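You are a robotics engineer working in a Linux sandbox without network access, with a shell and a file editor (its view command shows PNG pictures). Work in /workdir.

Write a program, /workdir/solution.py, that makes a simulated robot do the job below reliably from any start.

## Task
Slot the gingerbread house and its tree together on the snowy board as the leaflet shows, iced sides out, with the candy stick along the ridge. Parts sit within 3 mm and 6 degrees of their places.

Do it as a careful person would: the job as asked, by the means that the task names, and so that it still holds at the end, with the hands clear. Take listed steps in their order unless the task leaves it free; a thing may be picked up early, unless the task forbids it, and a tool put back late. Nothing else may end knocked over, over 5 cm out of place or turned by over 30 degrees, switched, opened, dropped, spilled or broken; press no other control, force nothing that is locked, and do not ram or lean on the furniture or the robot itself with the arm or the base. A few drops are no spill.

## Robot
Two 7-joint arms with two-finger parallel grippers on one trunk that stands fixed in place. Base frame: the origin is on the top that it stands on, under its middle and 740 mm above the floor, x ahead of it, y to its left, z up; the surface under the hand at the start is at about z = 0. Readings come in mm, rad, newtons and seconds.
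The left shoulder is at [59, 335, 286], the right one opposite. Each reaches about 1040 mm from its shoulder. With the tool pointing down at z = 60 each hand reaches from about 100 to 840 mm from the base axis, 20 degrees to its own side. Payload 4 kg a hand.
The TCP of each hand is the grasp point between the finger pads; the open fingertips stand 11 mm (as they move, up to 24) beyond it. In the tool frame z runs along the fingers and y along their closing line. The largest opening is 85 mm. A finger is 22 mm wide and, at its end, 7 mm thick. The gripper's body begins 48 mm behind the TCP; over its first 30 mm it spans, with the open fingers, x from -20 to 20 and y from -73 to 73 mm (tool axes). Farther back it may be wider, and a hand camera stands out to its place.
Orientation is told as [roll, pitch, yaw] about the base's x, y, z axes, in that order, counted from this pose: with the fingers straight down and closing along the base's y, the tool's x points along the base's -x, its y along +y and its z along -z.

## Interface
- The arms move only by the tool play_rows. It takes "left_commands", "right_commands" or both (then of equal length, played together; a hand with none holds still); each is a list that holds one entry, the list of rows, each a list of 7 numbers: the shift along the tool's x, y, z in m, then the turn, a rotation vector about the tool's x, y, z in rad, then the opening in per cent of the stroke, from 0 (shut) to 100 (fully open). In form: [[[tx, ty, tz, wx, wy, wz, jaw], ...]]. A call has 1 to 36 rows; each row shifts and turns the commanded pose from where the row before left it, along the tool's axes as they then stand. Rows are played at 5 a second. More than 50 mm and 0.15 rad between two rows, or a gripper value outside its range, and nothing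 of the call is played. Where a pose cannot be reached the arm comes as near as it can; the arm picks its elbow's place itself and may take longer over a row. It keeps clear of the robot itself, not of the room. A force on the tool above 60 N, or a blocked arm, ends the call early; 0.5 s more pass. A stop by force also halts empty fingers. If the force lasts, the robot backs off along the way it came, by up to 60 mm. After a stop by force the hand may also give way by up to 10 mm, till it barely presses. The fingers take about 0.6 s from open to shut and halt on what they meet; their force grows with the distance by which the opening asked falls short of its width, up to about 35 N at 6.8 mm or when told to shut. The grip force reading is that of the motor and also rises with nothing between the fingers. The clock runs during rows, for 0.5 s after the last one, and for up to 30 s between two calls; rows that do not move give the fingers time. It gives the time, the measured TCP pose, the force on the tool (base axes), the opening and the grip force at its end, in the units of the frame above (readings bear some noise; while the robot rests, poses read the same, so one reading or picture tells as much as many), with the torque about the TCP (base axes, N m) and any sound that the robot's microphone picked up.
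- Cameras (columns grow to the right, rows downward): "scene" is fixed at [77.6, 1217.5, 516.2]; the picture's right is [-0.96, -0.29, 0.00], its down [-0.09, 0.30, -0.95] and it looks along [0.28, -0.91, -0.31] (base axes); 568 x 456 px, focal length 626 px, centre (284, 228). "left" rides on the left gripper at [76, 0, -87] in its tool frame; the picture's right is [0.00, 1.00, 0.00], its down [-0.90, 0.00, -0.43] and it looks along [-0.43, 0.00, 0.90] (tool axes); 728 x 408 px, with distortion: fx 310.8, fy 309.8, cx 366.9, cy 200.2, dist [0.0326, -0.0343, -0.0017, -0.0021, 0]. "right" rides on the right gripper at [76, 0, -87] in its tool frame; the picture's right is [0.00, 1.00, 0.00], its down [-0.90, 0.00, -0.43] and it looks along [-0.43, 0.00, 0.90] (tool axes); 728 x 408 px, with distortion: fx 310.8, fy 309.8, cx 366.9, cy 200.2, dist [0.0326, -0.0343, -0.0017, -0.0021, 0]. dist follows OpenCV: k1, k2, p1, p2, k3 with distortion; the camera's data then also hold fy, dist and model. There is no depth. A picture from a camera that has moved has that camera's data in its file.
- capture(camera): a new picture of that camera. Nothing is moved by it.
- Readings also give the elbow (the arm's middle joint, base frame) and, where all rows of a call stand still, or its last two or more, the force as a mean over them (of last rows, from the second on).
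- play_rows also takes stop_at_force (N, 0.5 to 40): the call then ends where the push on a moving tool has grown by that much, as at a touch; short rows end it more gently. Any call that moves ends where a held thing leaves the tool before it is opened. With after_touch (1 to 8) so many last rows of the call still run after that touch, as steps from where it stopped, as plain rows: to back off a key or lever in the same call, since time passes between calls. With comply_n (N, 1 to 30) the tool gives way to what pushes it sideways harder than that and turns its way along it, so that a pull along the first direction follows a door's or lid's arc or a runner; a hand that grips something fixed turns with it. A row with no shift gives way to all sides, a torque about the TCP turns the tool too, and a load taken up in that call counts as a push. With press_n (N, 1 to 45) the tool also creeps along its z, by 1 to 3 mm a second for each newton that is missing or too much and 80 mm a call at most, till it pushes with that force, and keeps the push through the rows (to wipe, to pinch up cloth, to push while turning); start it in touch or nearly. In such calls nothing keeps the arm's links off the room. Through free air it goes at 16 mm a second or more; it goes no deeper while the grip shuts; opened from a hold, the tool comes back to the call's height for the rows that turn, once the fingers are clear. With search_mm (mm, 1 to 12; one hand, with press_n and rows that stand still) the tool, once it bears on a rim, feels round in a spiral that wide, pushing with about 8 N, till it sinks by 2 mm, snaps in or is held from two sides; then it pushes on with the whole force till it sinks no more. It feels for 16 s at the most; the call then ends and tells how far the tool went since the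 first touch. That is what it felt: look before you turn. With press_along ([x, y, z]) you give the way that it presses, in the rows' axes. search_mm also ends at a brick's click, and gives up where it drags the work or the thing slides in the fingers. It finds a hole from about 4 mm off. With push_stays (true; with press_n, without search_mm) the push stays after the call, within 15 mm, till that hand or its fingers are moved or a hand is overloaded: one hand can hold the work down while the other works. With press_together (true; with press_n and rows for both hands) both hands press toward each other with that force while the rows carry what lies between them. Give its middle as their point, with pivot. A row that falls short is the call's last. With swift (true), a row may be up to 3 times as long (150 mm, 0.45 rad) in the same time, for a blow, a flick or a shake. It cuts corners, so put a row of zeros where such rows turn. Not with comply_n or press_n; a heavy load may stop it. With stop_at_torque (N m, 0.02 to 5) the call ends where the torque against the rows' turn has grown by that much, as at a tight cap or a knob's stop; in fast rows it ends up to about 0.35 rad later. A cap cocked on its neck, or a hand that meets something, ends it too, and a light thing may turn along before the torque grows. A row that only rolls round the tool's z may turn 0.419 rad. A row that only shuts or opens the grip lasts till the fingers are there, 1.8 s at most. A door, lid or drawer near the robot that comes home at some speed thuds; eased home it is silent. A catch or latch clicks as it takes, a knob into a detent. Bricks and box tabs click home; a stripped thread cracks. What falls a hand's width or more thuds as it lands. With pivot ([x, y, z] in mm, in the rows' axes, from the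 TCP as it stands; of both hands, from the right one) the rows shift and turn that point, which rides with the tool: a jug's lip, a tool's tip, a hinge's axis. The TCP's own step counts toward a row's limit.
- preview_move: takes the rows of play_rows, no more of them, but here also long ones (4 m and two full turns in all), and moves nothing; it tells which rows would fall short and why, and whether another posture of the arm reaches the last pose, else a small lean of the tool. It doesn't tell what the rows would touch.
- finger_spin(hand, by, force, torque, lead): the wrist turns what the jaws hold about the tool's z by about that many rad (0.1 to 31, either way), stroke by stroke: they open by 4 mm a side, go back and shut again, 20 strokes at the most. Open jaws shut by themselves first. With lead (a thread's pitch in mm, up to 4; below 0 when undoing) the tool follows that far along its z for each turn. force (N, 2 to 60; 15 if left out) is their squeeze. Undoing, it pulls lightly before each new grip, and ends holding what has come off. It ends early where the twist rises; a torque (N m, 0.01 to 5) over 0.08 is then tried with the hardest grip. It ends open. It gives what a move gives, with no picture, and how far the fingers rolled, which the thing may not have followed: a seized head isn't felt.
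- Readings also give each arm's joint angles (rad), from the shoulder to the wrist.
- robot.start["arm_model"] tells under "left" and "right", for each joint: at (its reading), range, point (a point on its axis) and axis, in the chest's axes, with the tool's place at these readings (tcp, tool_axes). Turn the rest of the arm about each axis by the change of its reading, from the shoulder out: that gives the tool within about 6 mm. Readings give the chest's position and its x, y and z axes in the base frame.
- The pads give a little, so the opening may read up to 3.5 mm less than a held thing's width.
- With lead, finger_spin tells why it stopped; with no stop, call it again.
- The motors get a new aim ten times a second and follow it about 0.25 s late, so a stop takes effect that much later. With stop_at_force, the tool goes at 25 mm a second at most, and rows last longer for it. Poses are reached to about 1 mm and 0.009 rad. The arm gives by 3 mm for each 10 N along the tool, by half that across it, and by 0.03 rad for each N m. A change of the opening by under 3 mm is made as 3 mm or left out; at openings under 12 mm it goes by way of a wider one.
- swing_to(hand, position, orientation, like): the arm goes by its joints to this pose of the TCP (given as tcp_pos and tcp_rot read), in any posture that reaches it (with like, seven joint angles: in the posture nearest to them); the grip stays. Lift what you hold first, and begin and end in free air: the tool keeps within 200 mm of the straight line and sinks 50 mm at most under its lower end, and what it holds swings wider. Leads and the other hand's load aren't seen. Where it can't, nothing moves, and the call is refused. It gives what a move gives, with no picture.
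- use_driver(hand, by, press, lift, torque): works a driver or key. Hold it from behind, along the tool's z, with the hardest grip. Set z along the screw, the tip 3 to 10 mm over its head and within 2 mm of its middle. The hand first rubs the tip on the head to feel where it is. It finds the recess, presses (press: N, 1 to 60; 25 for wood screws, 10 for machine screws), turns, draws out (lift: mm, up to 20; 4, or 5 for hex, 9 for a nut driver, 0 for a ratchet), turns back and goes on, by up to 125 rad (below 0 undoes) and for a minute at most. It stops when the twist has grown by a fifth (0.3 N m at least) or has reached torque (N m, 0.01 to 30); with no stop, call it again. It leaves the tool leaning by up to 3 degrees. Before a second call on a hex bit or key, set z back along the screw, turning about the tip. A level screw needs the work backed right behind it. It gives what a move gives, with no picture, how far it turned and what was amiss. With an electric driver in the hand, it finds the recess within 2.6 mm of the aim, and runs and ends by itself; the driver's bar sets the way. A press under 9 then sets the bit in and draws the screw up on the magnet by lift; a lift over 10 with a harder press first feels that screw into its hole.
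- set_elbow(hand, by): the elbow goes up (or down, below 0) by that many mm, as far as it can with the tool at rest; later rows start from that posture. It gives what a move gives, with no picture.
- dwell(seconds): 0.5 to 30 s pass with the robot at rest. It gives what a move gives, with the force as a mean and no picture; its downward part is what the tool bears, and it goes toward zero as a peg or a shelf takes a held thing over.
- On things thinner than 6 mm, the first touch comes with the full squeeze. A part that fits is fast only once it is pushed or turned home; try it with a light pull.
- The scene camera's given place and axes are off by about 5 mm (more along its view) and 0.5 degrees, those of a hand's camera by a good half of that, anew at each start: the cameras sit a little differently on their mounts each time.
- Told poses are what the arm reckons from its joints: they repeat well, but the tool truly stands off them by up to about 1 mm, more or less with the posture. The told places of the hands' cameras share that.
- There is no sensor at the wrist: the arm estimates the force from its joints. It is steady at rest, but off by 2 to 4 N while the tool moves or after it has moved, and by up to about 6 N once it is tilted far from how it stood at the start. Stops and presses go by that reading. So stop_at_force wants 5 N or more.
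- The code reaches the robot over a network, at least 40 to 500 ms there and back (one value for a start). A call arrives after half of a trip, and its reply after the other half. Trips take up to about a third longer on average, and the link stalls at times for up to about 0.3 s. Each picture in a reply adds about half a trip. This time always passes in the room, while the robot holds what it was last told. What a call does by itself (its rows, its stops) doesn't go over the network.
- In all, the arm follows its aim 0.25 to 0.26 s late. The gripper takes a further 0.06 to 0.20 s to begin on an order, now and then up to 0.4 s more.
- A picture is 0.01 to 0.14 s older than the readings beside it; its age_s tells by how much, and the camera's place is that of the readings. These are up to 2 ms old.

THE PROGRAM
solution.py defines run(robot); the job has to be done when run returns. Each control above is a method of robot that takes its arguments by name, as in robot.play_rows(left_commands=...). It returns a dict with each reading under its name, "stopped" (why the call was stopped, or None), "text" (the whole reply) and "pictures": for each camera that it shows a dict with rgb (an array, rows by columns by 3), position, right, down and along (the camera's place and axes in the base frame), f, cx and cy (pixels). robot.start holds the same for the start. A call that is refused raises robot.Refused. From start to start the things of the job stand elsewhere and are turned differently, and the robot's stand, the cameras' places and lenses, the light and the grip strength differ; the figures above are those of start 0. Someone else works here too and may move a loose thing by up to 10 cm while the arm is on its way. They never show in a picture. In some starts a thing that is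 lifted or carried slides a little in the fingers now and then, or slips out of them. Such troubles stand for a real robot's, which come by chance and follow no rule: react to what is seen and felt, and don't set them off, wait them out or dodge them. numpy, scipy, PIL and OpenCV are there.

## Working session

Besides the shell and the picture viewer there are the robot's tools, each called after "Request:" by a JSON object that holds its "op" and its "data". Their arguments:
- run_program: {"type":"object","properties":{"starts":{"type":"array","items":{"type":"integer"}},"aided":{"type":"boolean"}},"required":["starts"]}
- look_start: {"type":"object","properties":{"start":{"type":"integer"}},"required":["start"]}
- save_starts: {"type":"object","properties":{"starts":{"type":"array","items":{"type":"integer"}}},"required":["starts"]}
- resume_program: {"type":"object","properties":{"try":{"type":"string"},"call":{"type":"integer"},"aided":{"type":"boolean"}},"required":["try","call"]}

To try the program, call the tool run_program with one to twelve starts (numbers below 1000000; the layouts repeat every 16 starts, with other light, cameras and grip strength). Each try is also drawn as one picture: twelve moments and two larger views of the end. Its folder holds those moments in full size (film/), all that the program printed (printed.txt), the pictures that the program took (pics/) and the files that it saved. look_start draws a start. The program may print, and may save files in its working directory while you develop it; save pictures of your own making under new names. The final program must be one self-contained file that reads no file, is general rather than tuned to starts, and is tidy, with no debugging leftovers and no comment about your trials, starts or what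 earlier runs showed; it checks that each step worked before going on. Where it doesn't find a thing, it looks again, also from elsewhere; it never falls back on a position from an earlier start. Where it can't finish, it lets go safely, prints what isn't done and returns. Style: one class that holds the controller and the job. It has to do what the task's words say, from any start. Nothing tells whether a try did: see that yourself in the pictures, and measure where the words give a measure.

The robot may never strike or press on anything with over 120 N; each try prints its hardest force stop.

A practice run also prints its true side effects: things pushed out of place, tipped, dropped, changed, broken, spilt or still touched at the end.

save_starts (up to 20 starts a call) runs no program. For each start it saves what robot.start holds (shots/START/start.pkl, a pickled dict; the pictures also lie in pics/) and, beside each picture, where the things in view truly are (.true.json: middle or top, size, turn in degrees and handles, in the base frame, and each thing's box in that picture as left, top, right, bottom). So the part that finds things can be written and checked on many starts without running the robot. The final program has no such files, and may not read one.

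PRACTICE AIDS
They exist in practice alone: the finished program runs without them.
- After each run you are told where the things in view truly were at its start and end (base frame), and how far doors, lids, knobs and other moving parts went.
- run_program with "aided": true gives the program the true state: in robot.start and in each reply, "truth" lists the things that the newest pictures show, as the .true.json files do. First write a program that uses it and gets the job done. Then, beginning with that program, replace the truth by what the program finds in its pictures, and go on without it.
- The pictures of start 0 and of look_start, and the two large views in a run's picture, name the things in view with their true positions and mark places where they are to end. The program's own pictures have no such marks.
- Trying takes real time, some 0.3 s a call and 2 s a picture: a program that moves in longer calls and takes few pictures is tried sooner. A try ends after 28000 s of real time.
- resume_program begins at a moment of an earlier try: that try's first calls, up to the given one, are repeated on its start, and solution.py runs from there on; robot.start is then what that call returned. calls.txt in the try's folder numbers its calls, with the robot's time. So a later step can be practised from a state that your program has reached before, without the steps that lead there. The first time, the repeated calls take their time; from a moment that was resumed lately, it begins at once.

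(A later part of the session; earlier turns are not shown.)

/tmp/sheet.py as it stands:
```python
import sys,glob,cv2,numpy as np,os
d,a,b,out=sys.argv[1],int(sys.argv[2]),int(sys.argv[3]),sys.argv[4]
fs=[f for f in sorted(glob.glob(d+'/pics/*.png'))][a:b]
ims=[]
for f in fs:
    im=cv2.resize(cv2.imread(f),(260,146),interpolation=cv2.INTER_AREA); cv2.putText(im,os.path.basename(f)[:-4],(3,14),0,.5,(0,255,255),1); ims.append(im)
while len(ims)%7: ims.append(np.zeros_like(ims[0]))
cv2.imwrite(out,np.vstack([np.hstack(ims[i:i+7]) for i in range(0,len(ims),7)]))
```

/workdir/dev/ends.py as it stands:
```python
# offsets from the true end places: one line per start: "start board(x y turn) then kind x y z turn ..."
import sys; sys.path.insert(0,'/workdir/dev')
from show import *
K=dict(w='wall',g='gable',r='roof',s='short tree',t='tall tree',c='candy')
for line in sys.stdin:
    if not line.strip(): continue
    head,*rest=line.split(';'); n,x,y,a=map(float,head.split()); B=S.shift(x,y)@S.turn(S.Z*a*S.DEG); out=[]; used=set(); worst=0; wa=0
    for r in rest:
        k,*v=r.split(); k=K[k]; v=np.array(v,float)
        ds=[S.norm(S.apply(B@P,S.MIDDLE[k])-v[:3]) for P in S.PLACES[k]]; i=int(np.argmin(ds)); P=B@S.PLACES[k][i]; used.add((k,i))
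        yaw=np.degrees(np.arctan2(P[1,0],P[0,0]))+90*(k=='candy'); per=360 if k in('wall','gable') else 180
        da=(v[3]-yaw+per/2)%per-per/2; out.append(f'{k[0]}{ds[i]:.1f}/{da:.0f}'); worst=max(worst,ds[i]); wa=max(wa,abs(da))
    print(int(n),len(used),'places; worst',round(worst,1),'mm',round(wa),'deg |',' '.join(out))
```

Request:
{"op": "run_program", "data": {"starts": [56,57,58,59,60,61]}}

```text
start 56: the program ran to its end; ended at 561 s after 322 calls; force stops 0; side effects: none; picture: runs/035_start56/film.png
truly, at the start (base frame, mm): snowy cake board middle [468.0, 3.0, 11.0], turned -114.0 degrees; gingerbread side wall middle [668.0, -124.0, 38.0], turned 135.0 degrees; gingerbread gable middle [559.0, -233.0, 62.0], turned 135.0 degrees; gingerbread roof middle [764.0, -228.0, 18.0], turned 111.0 degrees; short biscuit tree middle [615.0, -177.0, 40.0], turned 135.0 degrees; gingerbread side wall middle [346.0, 203.0, 38.0], turned 133.0 degrees; gingerbread gable middle [233.0, 97.0, 62.0], turned 133.0 degrees; gingerbread roof middle [227.0, 272.0, 18.0], turned 133.0 degrees; tall biscuit tree middle [291.0, 152.0, 51.0], turned 133.0 degrees; candy stick middle [137.0, 192.0, 25.0], turned -138.0 degrees; gingerbread leaflet middle [263.0, -227.0, 133.0], turned 146.0 degrees; second gingerbread board middle [247.0, 192.0, 12.0], turned 133.0 degrees; first gingerbread board middle [654.0, -223.0, 10.0], turned 135.0 degrees
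truly, at the end (base frame, mm): snowy cake board middle [468.0, 3.0, 11.0], turned -114.0 degrees; gingerbread side wall middle [463.0, -5.0, 44.0], turned -24.0 degrees; gingerbread gable middle [445.0, 52.0, 68.0], turned -114.0 degrees; gingerbread roof middle [464.0, -3.0, 99.0], turned 66.0 degrees; short biscuit tree middle [396.0, -60.0, 46.0], turned 156.0 degrees; gingerbread side wall middle [500.0, 76.0, 44.0], turned 156.0 degrees; gingerbread gable middle [519.0, 19.0, 68.0], turned 66.0 degrees; gingerbread roof middle [500.0, 75.0, 99.0], turned 66.0 degrees; tall biscuit tree middle [396.0, -60.0, 57.0], turned 66.0 degrees; candy stick middle [483.0, 36.0, 127.0], turned -114.0 degrees; gingerbread leaflet middle [263.0, -227.0, 133.0], turned 146.0 degrees
The house and its tree are built.

start 57: the program ran to its end; ended at 462 s after 274 calls; force stops 0; side effects: none; picture: runs/035_start57/film.png
truly, at the start (base frame, mm): snowy cake board middle [484.0, -46.0, 11.0], turned 135.0 degrees; gingerbread side wall middle [702.0, -166.0, 38.0], turned 130.0 degrees; gingerbread gable middle [584.0, -266.0, 62.0], turned 130.0 degrees; gingerbread roof middle [756.0, -293.0, 18.0], turned 130.0 degrees; short biscuit tree middle [645.0, -214.0, 40.0], turned 130.0 degrees; gingerbread side wall middle [377.0, 186.0, 38.0], turned 138.0 degrees; gingerbread gable middle [272.0, 72.0, 62.0], turned 138.0 degrees; gingerbread roof middle [215.0, 240.0, 18.0], turned 41.0 degrees; tall biscuit tree middle [326.0, 131.0, 51.0], turned 138.0 degrees; candy stick middle [169.0, 159.0, 25.0], turned -132.0 degrees; first gingerbread board middle [680.0, -264.0, 10.0], turned 130.0 degrees; second gingerbread board middle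 [279.0, 168.0, 12.0], turned 138.0 degrees; gingerbread leaflet middle [279.0, -220.0, 133.0], turned 134.0 degrees
truly, at the end (base frame, mm): snowy cake board middle [484.0, -46.0, 11.0], turned 135.0 degrees; gingerbread side wall middle [541.0, -102.0, 44.0], turned 45.0 degrees; gingerbread gable middle [537.0, -42.0, 68.0], turned 135.0 degrees; gingerbread roof middle [540.0, -101.0, 99.0], turned 135.0 degrees; short biscuit tree middle [450.0, 45.0, 46.0], turned 45.0 degrees; gingerbread side wall middle [477.0, -39.0, 44.0], turned -135.0 degrees; gingerbread gable middle [481.0, -99.0, 68.0], turned -45.0 degrees; gingerbread roof middle [478.0, -40.0, 99.0], turned -45.0 degrees; tall biscuit tree middle [450.0, 45.0, 57.0], turned 135.0 degrees; candy stick middle [509.0, -70.0, 127.0], turned -45.0 degrees; gingerbread leaflet middle [279.0, -220.0, 133.0], turned 134.0 degrees
The house and its tree are built.

start 58: the program ran to its end; ended at 372 s after 263 calls; force stops 0; side effects: none; picture: runs/035_start58/film.png
truly, at the start (base frame, mm): snowy cake board middle [473.0, 7.0, 11.0], turned 129.0 degrees; gingerbread side wall middle [668.0, -124.0, 38.0], turned 135.0 degrees; gingerbread gable middle [559.0, -233.0, 62.0], turned 135.0 degrees; gingerbread roof middle [743.0, -254.0, 18.0], turned 135.0 degrees; short biscuit tree middle [615.0, -177.0, 40.0], turned 135.0 degrees; gingerbread side wall middle [336.0, 209.0, 38.0], turned 135.0 degrees; gingerbread gable middle [226.0, 99.0, 62.0], turned 135.0 degrees; gingerbread roof middle [214.0, 274.0, 18.0], turned 135.0 degrees; tall biscuit tree middle [283.0, 156.0, 51.0], turned 135.0 degrees; candy stick middle [127.0, 191.0, 25.0], turned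 -136.0 degrees; gingerbread leaflet middle [250.0, -188.0, 133.0], turned 142.0 degrees; second gingerbread board middle [237.0, 194.0, 12.0], turned 135.0 degrees; first gingerbread board middle [654.0, -223.0, 10.0], turned 135.0 degrees
truly, at the end (base frame, mm): snowy cake board middle [473.0, 7.0, 11.0], turned 129.0 degrees; gingerbread side wall middle [467.0, 15.0, 44.0], turned -141.0 degrees; gingerbread gable middle [526.0, 5.0, 68.0], turned 129.0 degrees; gingerbread roof middle [523.0, -53.0, 99.0], turned 129.0 degrees; short biscuit tree middle [449.0, 101.0, 46.0], turned -141.0 degrees; gingerbread side wall middle [523.0, -56.0, 44.0], turned 39.0 degrees; gingerbread gable middle [464.0, -45.0, 68.0], turned -51.0 degrees; gingerbread roof middle [468.0, 13.0, 99.0], turned 129.0 degrees; tall biscuit tree middle [449.0, 101.0, 57.0], turned 129.0 degrees; candy stick middle [496.0, -20.0, 127.0], turned -51.0 degrees
The house and its tree are built.

start 59: the program ran to its end; ended at 598 s after 366 calls; force stops 0; side effects: none; picture: runs/035_start59/film.png
truly, at the start (base frame, mm): snowy cake board middle [465.0, 10.0, 11.0], turned 135.0 degrees; gingerbread side wall middle [673.0, -133.0, 38.0], turned 128.0 degrees; gingerbread gable middle [551.0, -229.0, 62.0], turned 128.0 degrees; gingerbread roof middle [723.0, -262.0, 18.0], turned 128.0 degrees; short biscuit tree middle [614.0, -180.0, 40.0], turned 128.0 degrees; gingerbread side wall middle [336.0, 209.0, 38.0], turned 135.0 degrees; gingerbread gable middle [226.0, 99.0, 62.0], turned 135.0 degrees; gingerbread roof middle [214.0, 274.0, 18.0], turned 135.0 degrees; tall biscuit tree middle [283.0, 156.0, 51.0], turned 135.0 degrees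; candy stick middle [127.0, 191.0, 25.0], turned -136.0 degrees; gingerbread leaflet middle [240.0, -242.0, 133.0], turned 144.0 degrees; second gingerbread board middle [237.0, 194.0, 12.0], turned 135.0 degrees; first gingerbread board middle [647.0, -230.0, 10.0], turned 128.0 degrees
truly, at the end (base frame, mm): snowy cake board middle [465.0, 10.0, 11.0], turned 135.0 degrees; gingerbread side wall middle [522.0, -46.0, 44.0], turned 46.0 degrees; gingerbread gable middle [518.0, 14.0, 68.0], turned 136.0 degrees; gingerbread roof middle [521.0, -45.0, 99.0], turned 136.0 degrees; short biscuit tree middle [430.0, 101.0, 46.0], turned -135.0 degrees; gingerbread side wall middle [457.0, 17.0, 44.0], turned -134.0 degrees; gingerbread gable middle [462.0, -43.0, 68.0], turned -44.0 degrees; gingerbread roof middle [459.0, 15.0, 99.0], turned 136.0 degrees; tall biscuit tree middle [430.0, 101.0, 57.0], turned 135.0 degrees; candy stick middle [490.0, -15.0, 127.0], turned 136.0 degrees; gingerbread leaflet middle [240.0, -242.0, 133.0], turned 144.0 degrees
The house and its tree are built.

start 60: the program ran to its end; ended at 370 s after 277 calls; force stops 0; side effects: none; picture: runs/035_start60/film.png
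truly, at the start (base frame, mm): snowy cake board middle [486.0, 23.0, 11.0], turned 31.0 degrees; gingerbread side wall middle [677.0, -135.0, 38.0], turned 130.0 degrees; gingerbread gable middle [558.0, -234.0, 62.0], turned 130.0 degrees; gingerbread roof middle [678.0, -313.0, 18.0], turned -52.0 degrees; short biscuit tree middle [619.0, -183.0, 40.0], turned 130.0 degrees; gingerbread side wall middle [351.0, 200.0, 38.0], turned 134.0 degrees; gingerbread gable middle [239.0, 92.0, 62.0], turned 134.0 degrees; gingerbread roof middle [230.0, 267.0, 18.0], turned 134.0 degrees; tall biscuit tree middle [297.0, 148.0, 51.0], turned 134.0 degrees; candy stick middle [142.0, 186.0, 25.0], turned -137.0 degrees; gingerbread leaflet middle [223.0, -209.0, 133.0], turned 136.0 degrees; second gingerbread board middle [252.0, 188.0, 12.0], turned 134.0 degrees; first gingerbread board middle [654.0, -232.0, 10.0], turned 130.0 degrees
truly, at the end (base frame, mm): snowy cake board middle [445.0, -17.0, 11.0], turned 31.0 degrees; gingerbread side wall middle [377.0, -59.0, 44.0], turned -59.0 degrees; gingerbread gable middle [436.0, -70.0, 68.0], turned 31.0 degrees; gingerbread roof middle [452.0, -13.0, 99.0], turned 31.0 degrees; short biscuit tree middle [540.0, -6.0, 46.0], turned 121.0 degrees; gingerbread side wall middle [453.0, -12.0, 44.0], turned 121.0 degrees; gingerbread gable middle [394.0, -1.0, 68.0], turned -149.0 degrees; gingerbread roof middle [378.0, -58.0, 99.0], turned -149.0 degrees; tall biscuit tree middle [540.0, -6.0, 57.0], turned -149.0 degrees; candy stick middle [415.0, -35.0, 127.0], turned 31.0 degrees
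The house and its tree are built.

start 61: the program ran to its end; ended at 387 s after 263 calls; force stops 0; side effects: none; picture: runs/035_start61/film.png
truly, at the start (base frame, mm): snowy cake board middle [452.0, 19.0, 11.0], turned -127.0 degrees; gingerbread side wall middle [661.0, -134.0, 38.0], turned 136.0 degrees; gingerbread gable middle [552.0, -245.0, 62.0], turned 136.0 degrees; gingerbread roof middle [710.0, -277.0, 18.0], turned -41.0 degrees; short biscuit tree middle [608.0, -187.0, 40.0], turned 136.0 degrees; gingerbread side wall middle [336.0, 209.0, 38.0], turned 135.0 degrees; gingerbread gable middle [226.0, 99.0, 62.0], turned 135.0 degrees; gingerbread roof middle [214.0, 274.0, 18.0], turned 135.0 degrees; tall biscuit tree middle [283.0, 156.0, 51.0], turned 135.0 degrees; candy stick middle [127.0, 191.0, 25.0], turned -136.0 degrees; gingerbread leaflet middle [262.0, -222.0, 133.0], turned 144.0 degrees; first gingerbread board middle [648.0, -233.0, 10.0], turned 136.0 degrees; second gingerbread board middle [237.0, 194.0, 12.0], turned 135.0 degrees
truly, at the end (base frame, mm): snowy cake board middle [452.0, 19.0, 11.0], turned -127.0 degrees; gingerbread side wall middle [446.0, 11.0, 44.0], turned -37.0 degrees; gingerbread gable middle [441.0, 72.0, 68.0], turned -127.0 degrees; gingerbread roof middle [447.0, 13.0, 99.0], turned 53.0 degrees; short biscuit tree middle [368.0, -26.0, 46.0], turned 143.0 degrees; gingerbread side wall middle [501.0, 83.0, 44.0], turned 143.0 degrees; gingerbread gable middle [505.0, 23.0, 68.0], turned 53.0 degrees; gingerbread roof middle [499.0, 82.0, 99.0], turned 53.0 degrees; tall biscuit tree middle [368.0, -26.0, 57.0], turned 53.0 degrees; candy stick middle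 [473.0, 48.0, 127.0], turned -127.0 degrees; gingerbread leaflet middle [262.0, -222.0, 133.0], turned 144.0 degrees
The house and its tree are built.
```

```bash
cd /workdir && md5sum solution.py && python3 dev/ends.py <<'E'
56 468 3 -114; w 463 -5 44 -24; g 445 52 68 -114; r 464 -3 99 66; s 396 -60 46 156; w 500 76 44 156; g 519 19 68 66; r 500 75 99 66; t 396 -60 57 66; c 483 36 127 -114
57 484 -46 135; w 541 -102 44 45; g 537 -42 68 135; r 540 -101 99 135; s 450 45 46 45; w 477 -39 44 -135; g 481 -99 68 -45; r 478 -40 99 -45; t 450 45 57 135; c 509 -70 127 -45
58 473 7 129; w 467 15 44 -141; g 526 5 68 129; r 523 -53 99 129; s 449 101 46 -141; w 523 -56 44 39; g 464 -45 68 -51; r 468 13 99 129; t 449 101 57 129; c 496 -20 127 -51
59 465 10 135; w 522 -46 44 46; g 518 14 68 136; r 521 -45 99 136; s 430 101 46 -135; w 457 17 44 -134; g 462 -43 68 -44; r 459 15 99 136; t 430 101 57 135; c 490 -15 127 136
60 445 -17 31; w 377 -59 44 -59; g 436 -70 68 31; r 452 -13 99 31; s 540 -6 46 121; w 453 -12 44 121; g 394 -1 68 -149; r 378 -58 99 -149; t 540 -6 57 -149; c 415 -35 127 31
61 452 19 -127; w 446 11 44 -37; g 441 72 68 -127; r 447 13 99 53; s 368 -26 46 143; w 501 83 44 143; g 505 23 68 53; r 499 82 99 53; t 368 -26 57 53; c 473 48 127 -127
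E
for s in 56 59 60; do python3 /tmp/sheet.py runs/035_start$s 0 200 /tmp/s$s.png; done; ls -la /tmp/s56.png /tmp/s59.png /tmp/s60.png /tmp/v3.png /tmp/v4.png
```

```text
67bbf3ccb0bff39876543b15455814da  solution.py
56 9 places; worst 1.7 mm 0 deg | w1.5/0 g1.1/0 r1.6/0 s1.2/0 w0.5/0 g0.4/0 r1.7/0 t1.2/0 c1.3/0
57 9 places; worst 1.6 mm 0 deg | w0.7/0 g0.5/0 r1.6/0 s0.5/0 w0.1/0 g0.6/0 r1.4/0 t0.5/0 c0.8/0
58 9 places; worst 1.6 mm 0 deg | w0.4/0 g0.3/0 r1.6/0 s0.5/0 w0.9/0 g0.5/0 r1.0/0 t0.5/0 c1.0/0
59 9 places; worst 1.6 mm 1 deg | w0.7/1 g0.5/1 r1.6/1 s1.2/0 w0.9/1 g0.6/1 r1.2/1 t1.2/0 c0.4/1
60 9 places; worst 1.6 mm 0 deg | w1.0/0 g0.8/0 r1.2/0 s1.0/0 w0.6/0 g0.5/0 r1.6/0 t1.0/0 c0.1/0
61 9 places; worst 1.6 mm 0 deg | w0.0/0 g1.0/0 r1.1/0 s1.5/0 w0.9/0 g0.3/0 r1.6/0 t1.5/0 c1.1/0
-rw-r--r-- 1 agent agent 5317770 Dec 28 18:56 /tmp/s56.png
-rw-r--r-- 1 agent agent 6522601 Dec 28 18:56 /tmp/s59.png
-rw-r--r-- 1 agent agent 4730730 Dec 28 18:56 /tmp/s60.png
-rw-r--r-- 1 agent agent 4676213 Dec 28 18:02 /tmp/v3.png
-rw-r--r-- 1 agent agent 5016387 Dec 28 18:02 /tmp/v4.png
```

View /workdir/runs/035_start59/film.png

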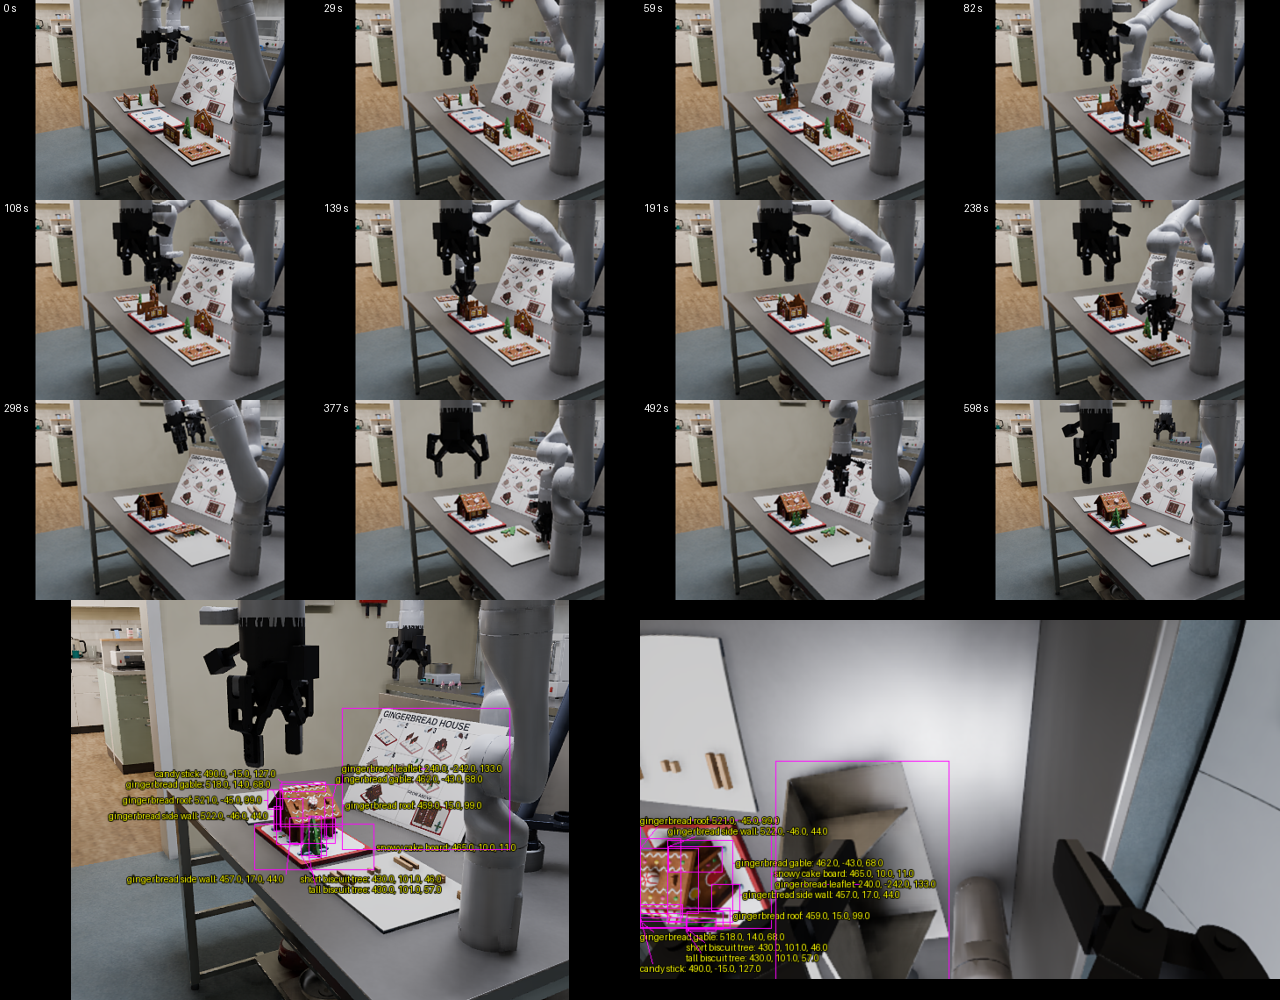

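```bash
cd /workdir && python3 /tmp/sheet.py runs/035_start59 40 110 /tmp/s59.png; python3 /tmp/sheet.py runs/035_start56 20 90 /tmp/s56.png; python3 /tmp/sheet.py runs/035_start60 0 42 /tmp/s60.png; for s in 56 59 60; do ls runs/035_start$s/pics/*.png | wc -l; done; ls runs/035_start59
```

```text
90
104
76
calls.txt
film
film.png
pics
printed.txt
solution.py
```

View /tmp/s59.png

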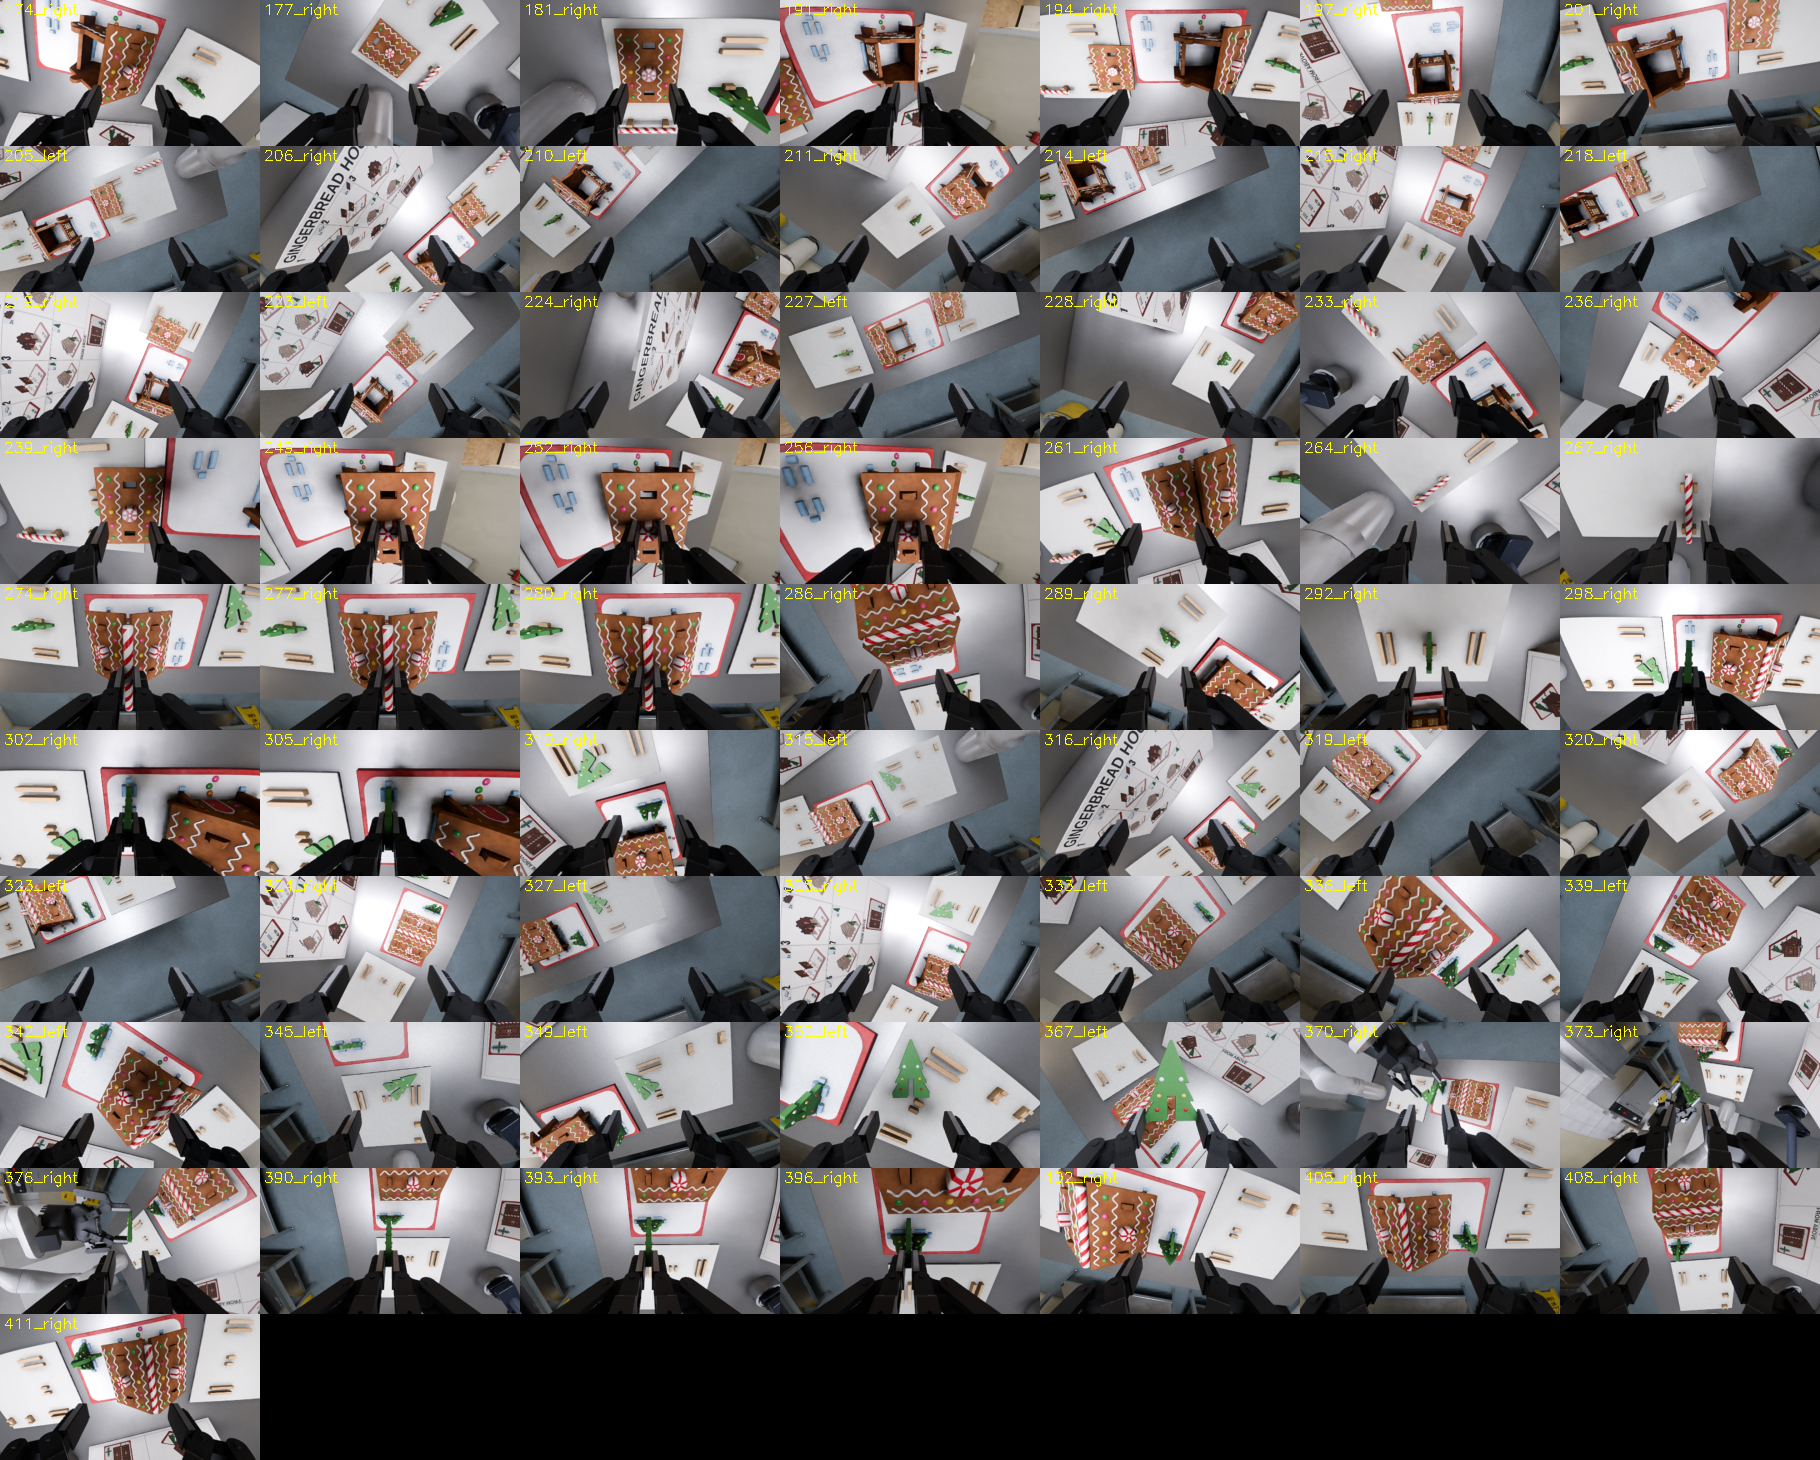

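```bash
cd /workdir && awk '$2>225 && $2<275' runs/035_start59/calls.txt; ls runs/035_start59/pics | sed -n 78,92p; cat dev/logged.py; grep -n "def " src/f_job.py src/d_arm.py
```

```text
142 225.7 s play_rows
143 227.8 s play_rows
144 229.1 s dwell
145 229.4 s capture
146 233.8 s play_rows
147 235.1 s dwell
148 235.3 s capture
149 237.7 s play_rows
150 239.0 s dwell
151 239.3 s capture
152 242.8 s play_rows
153 244.8 s play_rows
154 246.1 s dwell
155 247.9 s play_rows
156 249.1 s dwell
157 250.6 s play_rows
158 253.6 s play_rows
159 254.8 s dwell
160 255.1 s capture
161 257.3 s play_rows
162 258.6 s dwell
163 258.8 s capture
164 262.1 s play_rows
165 263.3 s dwell
166 263.6 s capture
167 266.7 s play_rows
168 268.0 s dwell
169 268.3 s capture
170 272.9 s play_rows
165_right.png
168_right.json
168_right.png
174_right.json
174_right.png
177_right.json
177_right.png
181_right.json
181_right.png
191_right.json
191_right.png
194_right.json
194_right.png
197_right.json
197_right.png


# ---- development only: logs pictures, and compares with the truth when there is one
import pickle, time, sys, traceback
NAMES={'snowy cake board':'board','gingerbread side wall':'wall','gingerbread gable':'gable','gingerbread roof':'roof','short biscuit tree':'short tree','tall biscuit tree':'tall tree','candy stick':'candy'}
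LOG=[]; OUT=[]
def note(*a): OUT.append(' '.join(map(str,a)))
def r1(v): return np.round(v,1).tolist()
class Spy:
    def __init__(s,robot): s.r=robot; s.start=robot.start; s.Refused=robot.Refused; s.truth=[]; s.n=0; s.pics={}
    def __getattr__(s,name):
        def call(**kw):
            r=getattr(s.r,name)(**kw); s.n+=name!='preview_move'
            if name=='capture': s.pics[kw['camera']]=(r['pictures'][kw['camera']],r.get('truth',[]),s.n)
            else:
                extra=[l for l in r['text'].split('\n') if ':' not in l or any(w in l for w in ('sound','short','reach','thud'))]
                if r['stopped'] or extra: note('   !',s.n,r['t'],r['stopped'],str(extra)[:300])
            return r
        return call
class Logged(HouseBuilder):
    def look(self,*hands):
        views=super().look(*hands); tag=sys._getframe(1).f_code.co_name
        if tag=='look_at_load': tag=sys._getframe(3).f_code.co_name
        for v in views:
            p,truth,n=self.robot.pics[v.hand]; q=dict(p); q['rgb']=cv2.imencode('.png',p['rgb'])[1]
            LOG.append(dict(tag=tag,call=n,hand=v.hand,pic=q,truth=truth,tool=v.tool,opening=self.now[v.hand+'_opening'],t=self.now['t'],mount=self.mounts[v.hand].copy(),
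                            held=self.held and dict(vars(self.held)),things=[dict(vars(t)) for t in self.things()]))
        self.truth=[t for v in views for t in self.robot.pics[v.hand][1]]
        return views
    def err(self,part):
        T=[t for t in self.truth if NAMES.get(t['name'])==part.kind]
        s=f"{part.kind} s{getattr(part,'support',0):.2f}"
        if not T: return s
        m=middle_of(part)+4*Z*(part.kind=='board'); t=min(T,key=lambda t:norm(m-t['centre']))
        return s+f" err{r1(part.pose[:3,:3].T@(m-t['centre']))} tilt{t['tilt']}"
    def off(self,part,place):
        return r1(min((difference(self.nominal(part.kind,place)@w@shift(*MIDDLE[part.kind]),part.pose@shift(*MIDDLE[part.kind]))*[1,1,1,57,57,57] for w in EITHER_WAY[part.kind]),key=norm))
def traced(name,after):
    def method(self,*a,**k):
        r=getattr(HouseBuilder,name)(self,*a,**k)
        try: note(self.robot.n,round(self.now['t'],1),name,r if isinstance(r,(bool,np.bool_)) else '',after(self,r,*a))
        except Exception as e: note(name,'log error',repr(e))
        return r
    if hasattr(HouseBuilder,name): setattr(Logged,name,method)
traced('take_stock',lambda s,r,*a:'; '.join(s.err(p)+'F'*(getattr(p,'spread',0) is ANY_WAY) for p in s.things() if getattr(p,'place',None) is None)+f' missing {s.missing()}')
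traced('calibrate',lambda s,r,h:f"{h} {r1(s.mounts[h][:3,3])} {s.err(s.board)}" if sum(' calibrate True '+h in l for l in OUT)==0 else '')
traced('next_plan',lambda s,r:r and f"{r.part.kind} {r.hand} place {r.place} cost {r.cost:.0f} grip {r1(tool_coordinates(r.grip.pose)*[1,1,1,57,57,57])}")
traced('close_in',lambda s,r,h,p,*a:s.err(p))
traced('squeeze',lambda s,r,h,*a:f"{s.now[h+'_opening']} {s.now[h+'_grip_force']}N")
traced('look_at_load',lambda s,r,h:f"{s.err(s.held)} moved{r1(difference(s.held.as_taken,s.held.in_hand)*[1,1,1,57,57,57])} o{s.now[h+'_opening']}")
traced('bring',lambda s,r,p,*a:s.err(s.board))
traced('slot_in',lambda s,r,p,*a:f"off{s.off(p.part,p.place)} f{s.now[p.hand+'_ft_force']}")
traced('check',lambda s,r,h,p:s.err(p)+f" place {p.place} off{min((s.off(p,i) for i in range(len(PLACES[p.kind]))),key=norm)}")
def run(robot):
    b=Logged(Spy(robot))
    try: b.build()
    except Exception: print(traceback.format_exc()[-900:])
    finally:
        pickle.dump(LOG,open('log.pkl','wb')); open('trace.txt','w').write('\n'.join(OUT)+'\n')
traced('relay',lambda s,r,p:''); traced('shove',lambda s,r,p:r1((p.ends[1]-p.ends[0])[:3,3]))
traced('take',lambda s,r,p:f"{p.hand} {p.part.kind} f{s.now[p.hand+'_ft_force']}")
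src/f_job.py:4:    def wait(self, seconds=0.5):
src/f_job.py:7:    def look(self, *hands):
src/f_job.py:13:    def placed(self, kind=None):
src/f_job.py:16:    def loose(self, kind=None):
src/f_job.py:19:    def board_at(self, views, pose, spread):
src/f_job.py:28:    def follow_board(self, views):
src/f_job.py:49:    def besides(self, part):
src/f_job.py:52:    def take_stock(self, views, thorough=False):
src/f_job.py:82:    def seek_on_house(self, views):
src/f_job.py:93:    def lay_on_top(self, part):
src/f_job.py:99:    def is_home(self, part, place):
src/f_job.py:109:    def count_as_placed(self, part, place):
src/f_job.py:112:    def probe(self, views, part, spread, reaches):
src/f_job.py:120:    def sits(self, views, part):
src/f_job.py:126:    def inspect(self, views, part):
src/f_job.py:137:    def forget(self, part, upset):
src/f_job.py:143:    def missing(self):
src/f_job.py:148:    def survey(self):
src/f_job.py:169:    def look_round(self, hand, spot, heights=(195, 240, 195)):
src/f_job.py:184:    def calibrate(self, hand):
src/f_job.py:196:    def hover(self, hand, pose, height):
src/f_job.py:202:    def close_in(self, hand, part, grip):
src/f_job.py:228:    def squeeze(self, hand, grip):
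src/f_job.py:239:    def holds(self, hand):
src/f_job.py:242:    def let_go(self, hand, opening):
src/f_job.py:253:    def take(self, plan):
src/f_job.py:274:    def fetch(self, plan):
src/f_job.py:277:    def relay(self, plan):
src/f_job.py:306:    def shove(self, plan):
src/f_job.py:317:    def look_at_load(self, hand):
src/f_job.py:334:    def home(self, plan):
src/f_job.py:337:    def draw_out(self, hand):
src/f_job.py:342:    def bring(self, plan, must_see_board):
src/f_job.py:359:    def slot_in(self, plan, aside):
src/f_job.py:381:    def put(self, plan):
src/f_job.py:402:    def put_back(self, plan, pose):
src/f_job.py:412:    def check(self, hand, part):
src/f_job.py:425:    def review(self, hand, spot, parts):
src/f_job.py:435:    def uppermost(self):
src/f_job.py:442:    def next_plan(self):
src/f_job.py:450:    def undone(self):
src/f_job.py:453:    def carry_out(self, plan):
src/f_job.py:468:    def working_hand(self):
src/f_job.py:474:    def assemble(self):
src/f_job.py:486:    def give_up(self):
src/f_job.py:494:    def build(self):
src/f_job.py:506:def run(robot):
src/d_arm.py:12:def fingertip(opening):
src/d_arm.py:17:def hand_balls(opening):
src/d_arm.py:30:def make_arm(start, hand):
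src/d_arm.py:41:def forward(arm, joints):
src/d_arm.py:56:def follow(arm, joints, goals, rounds=2):
src/d_arm.py:68:def segment_distance(points, start, end):
```

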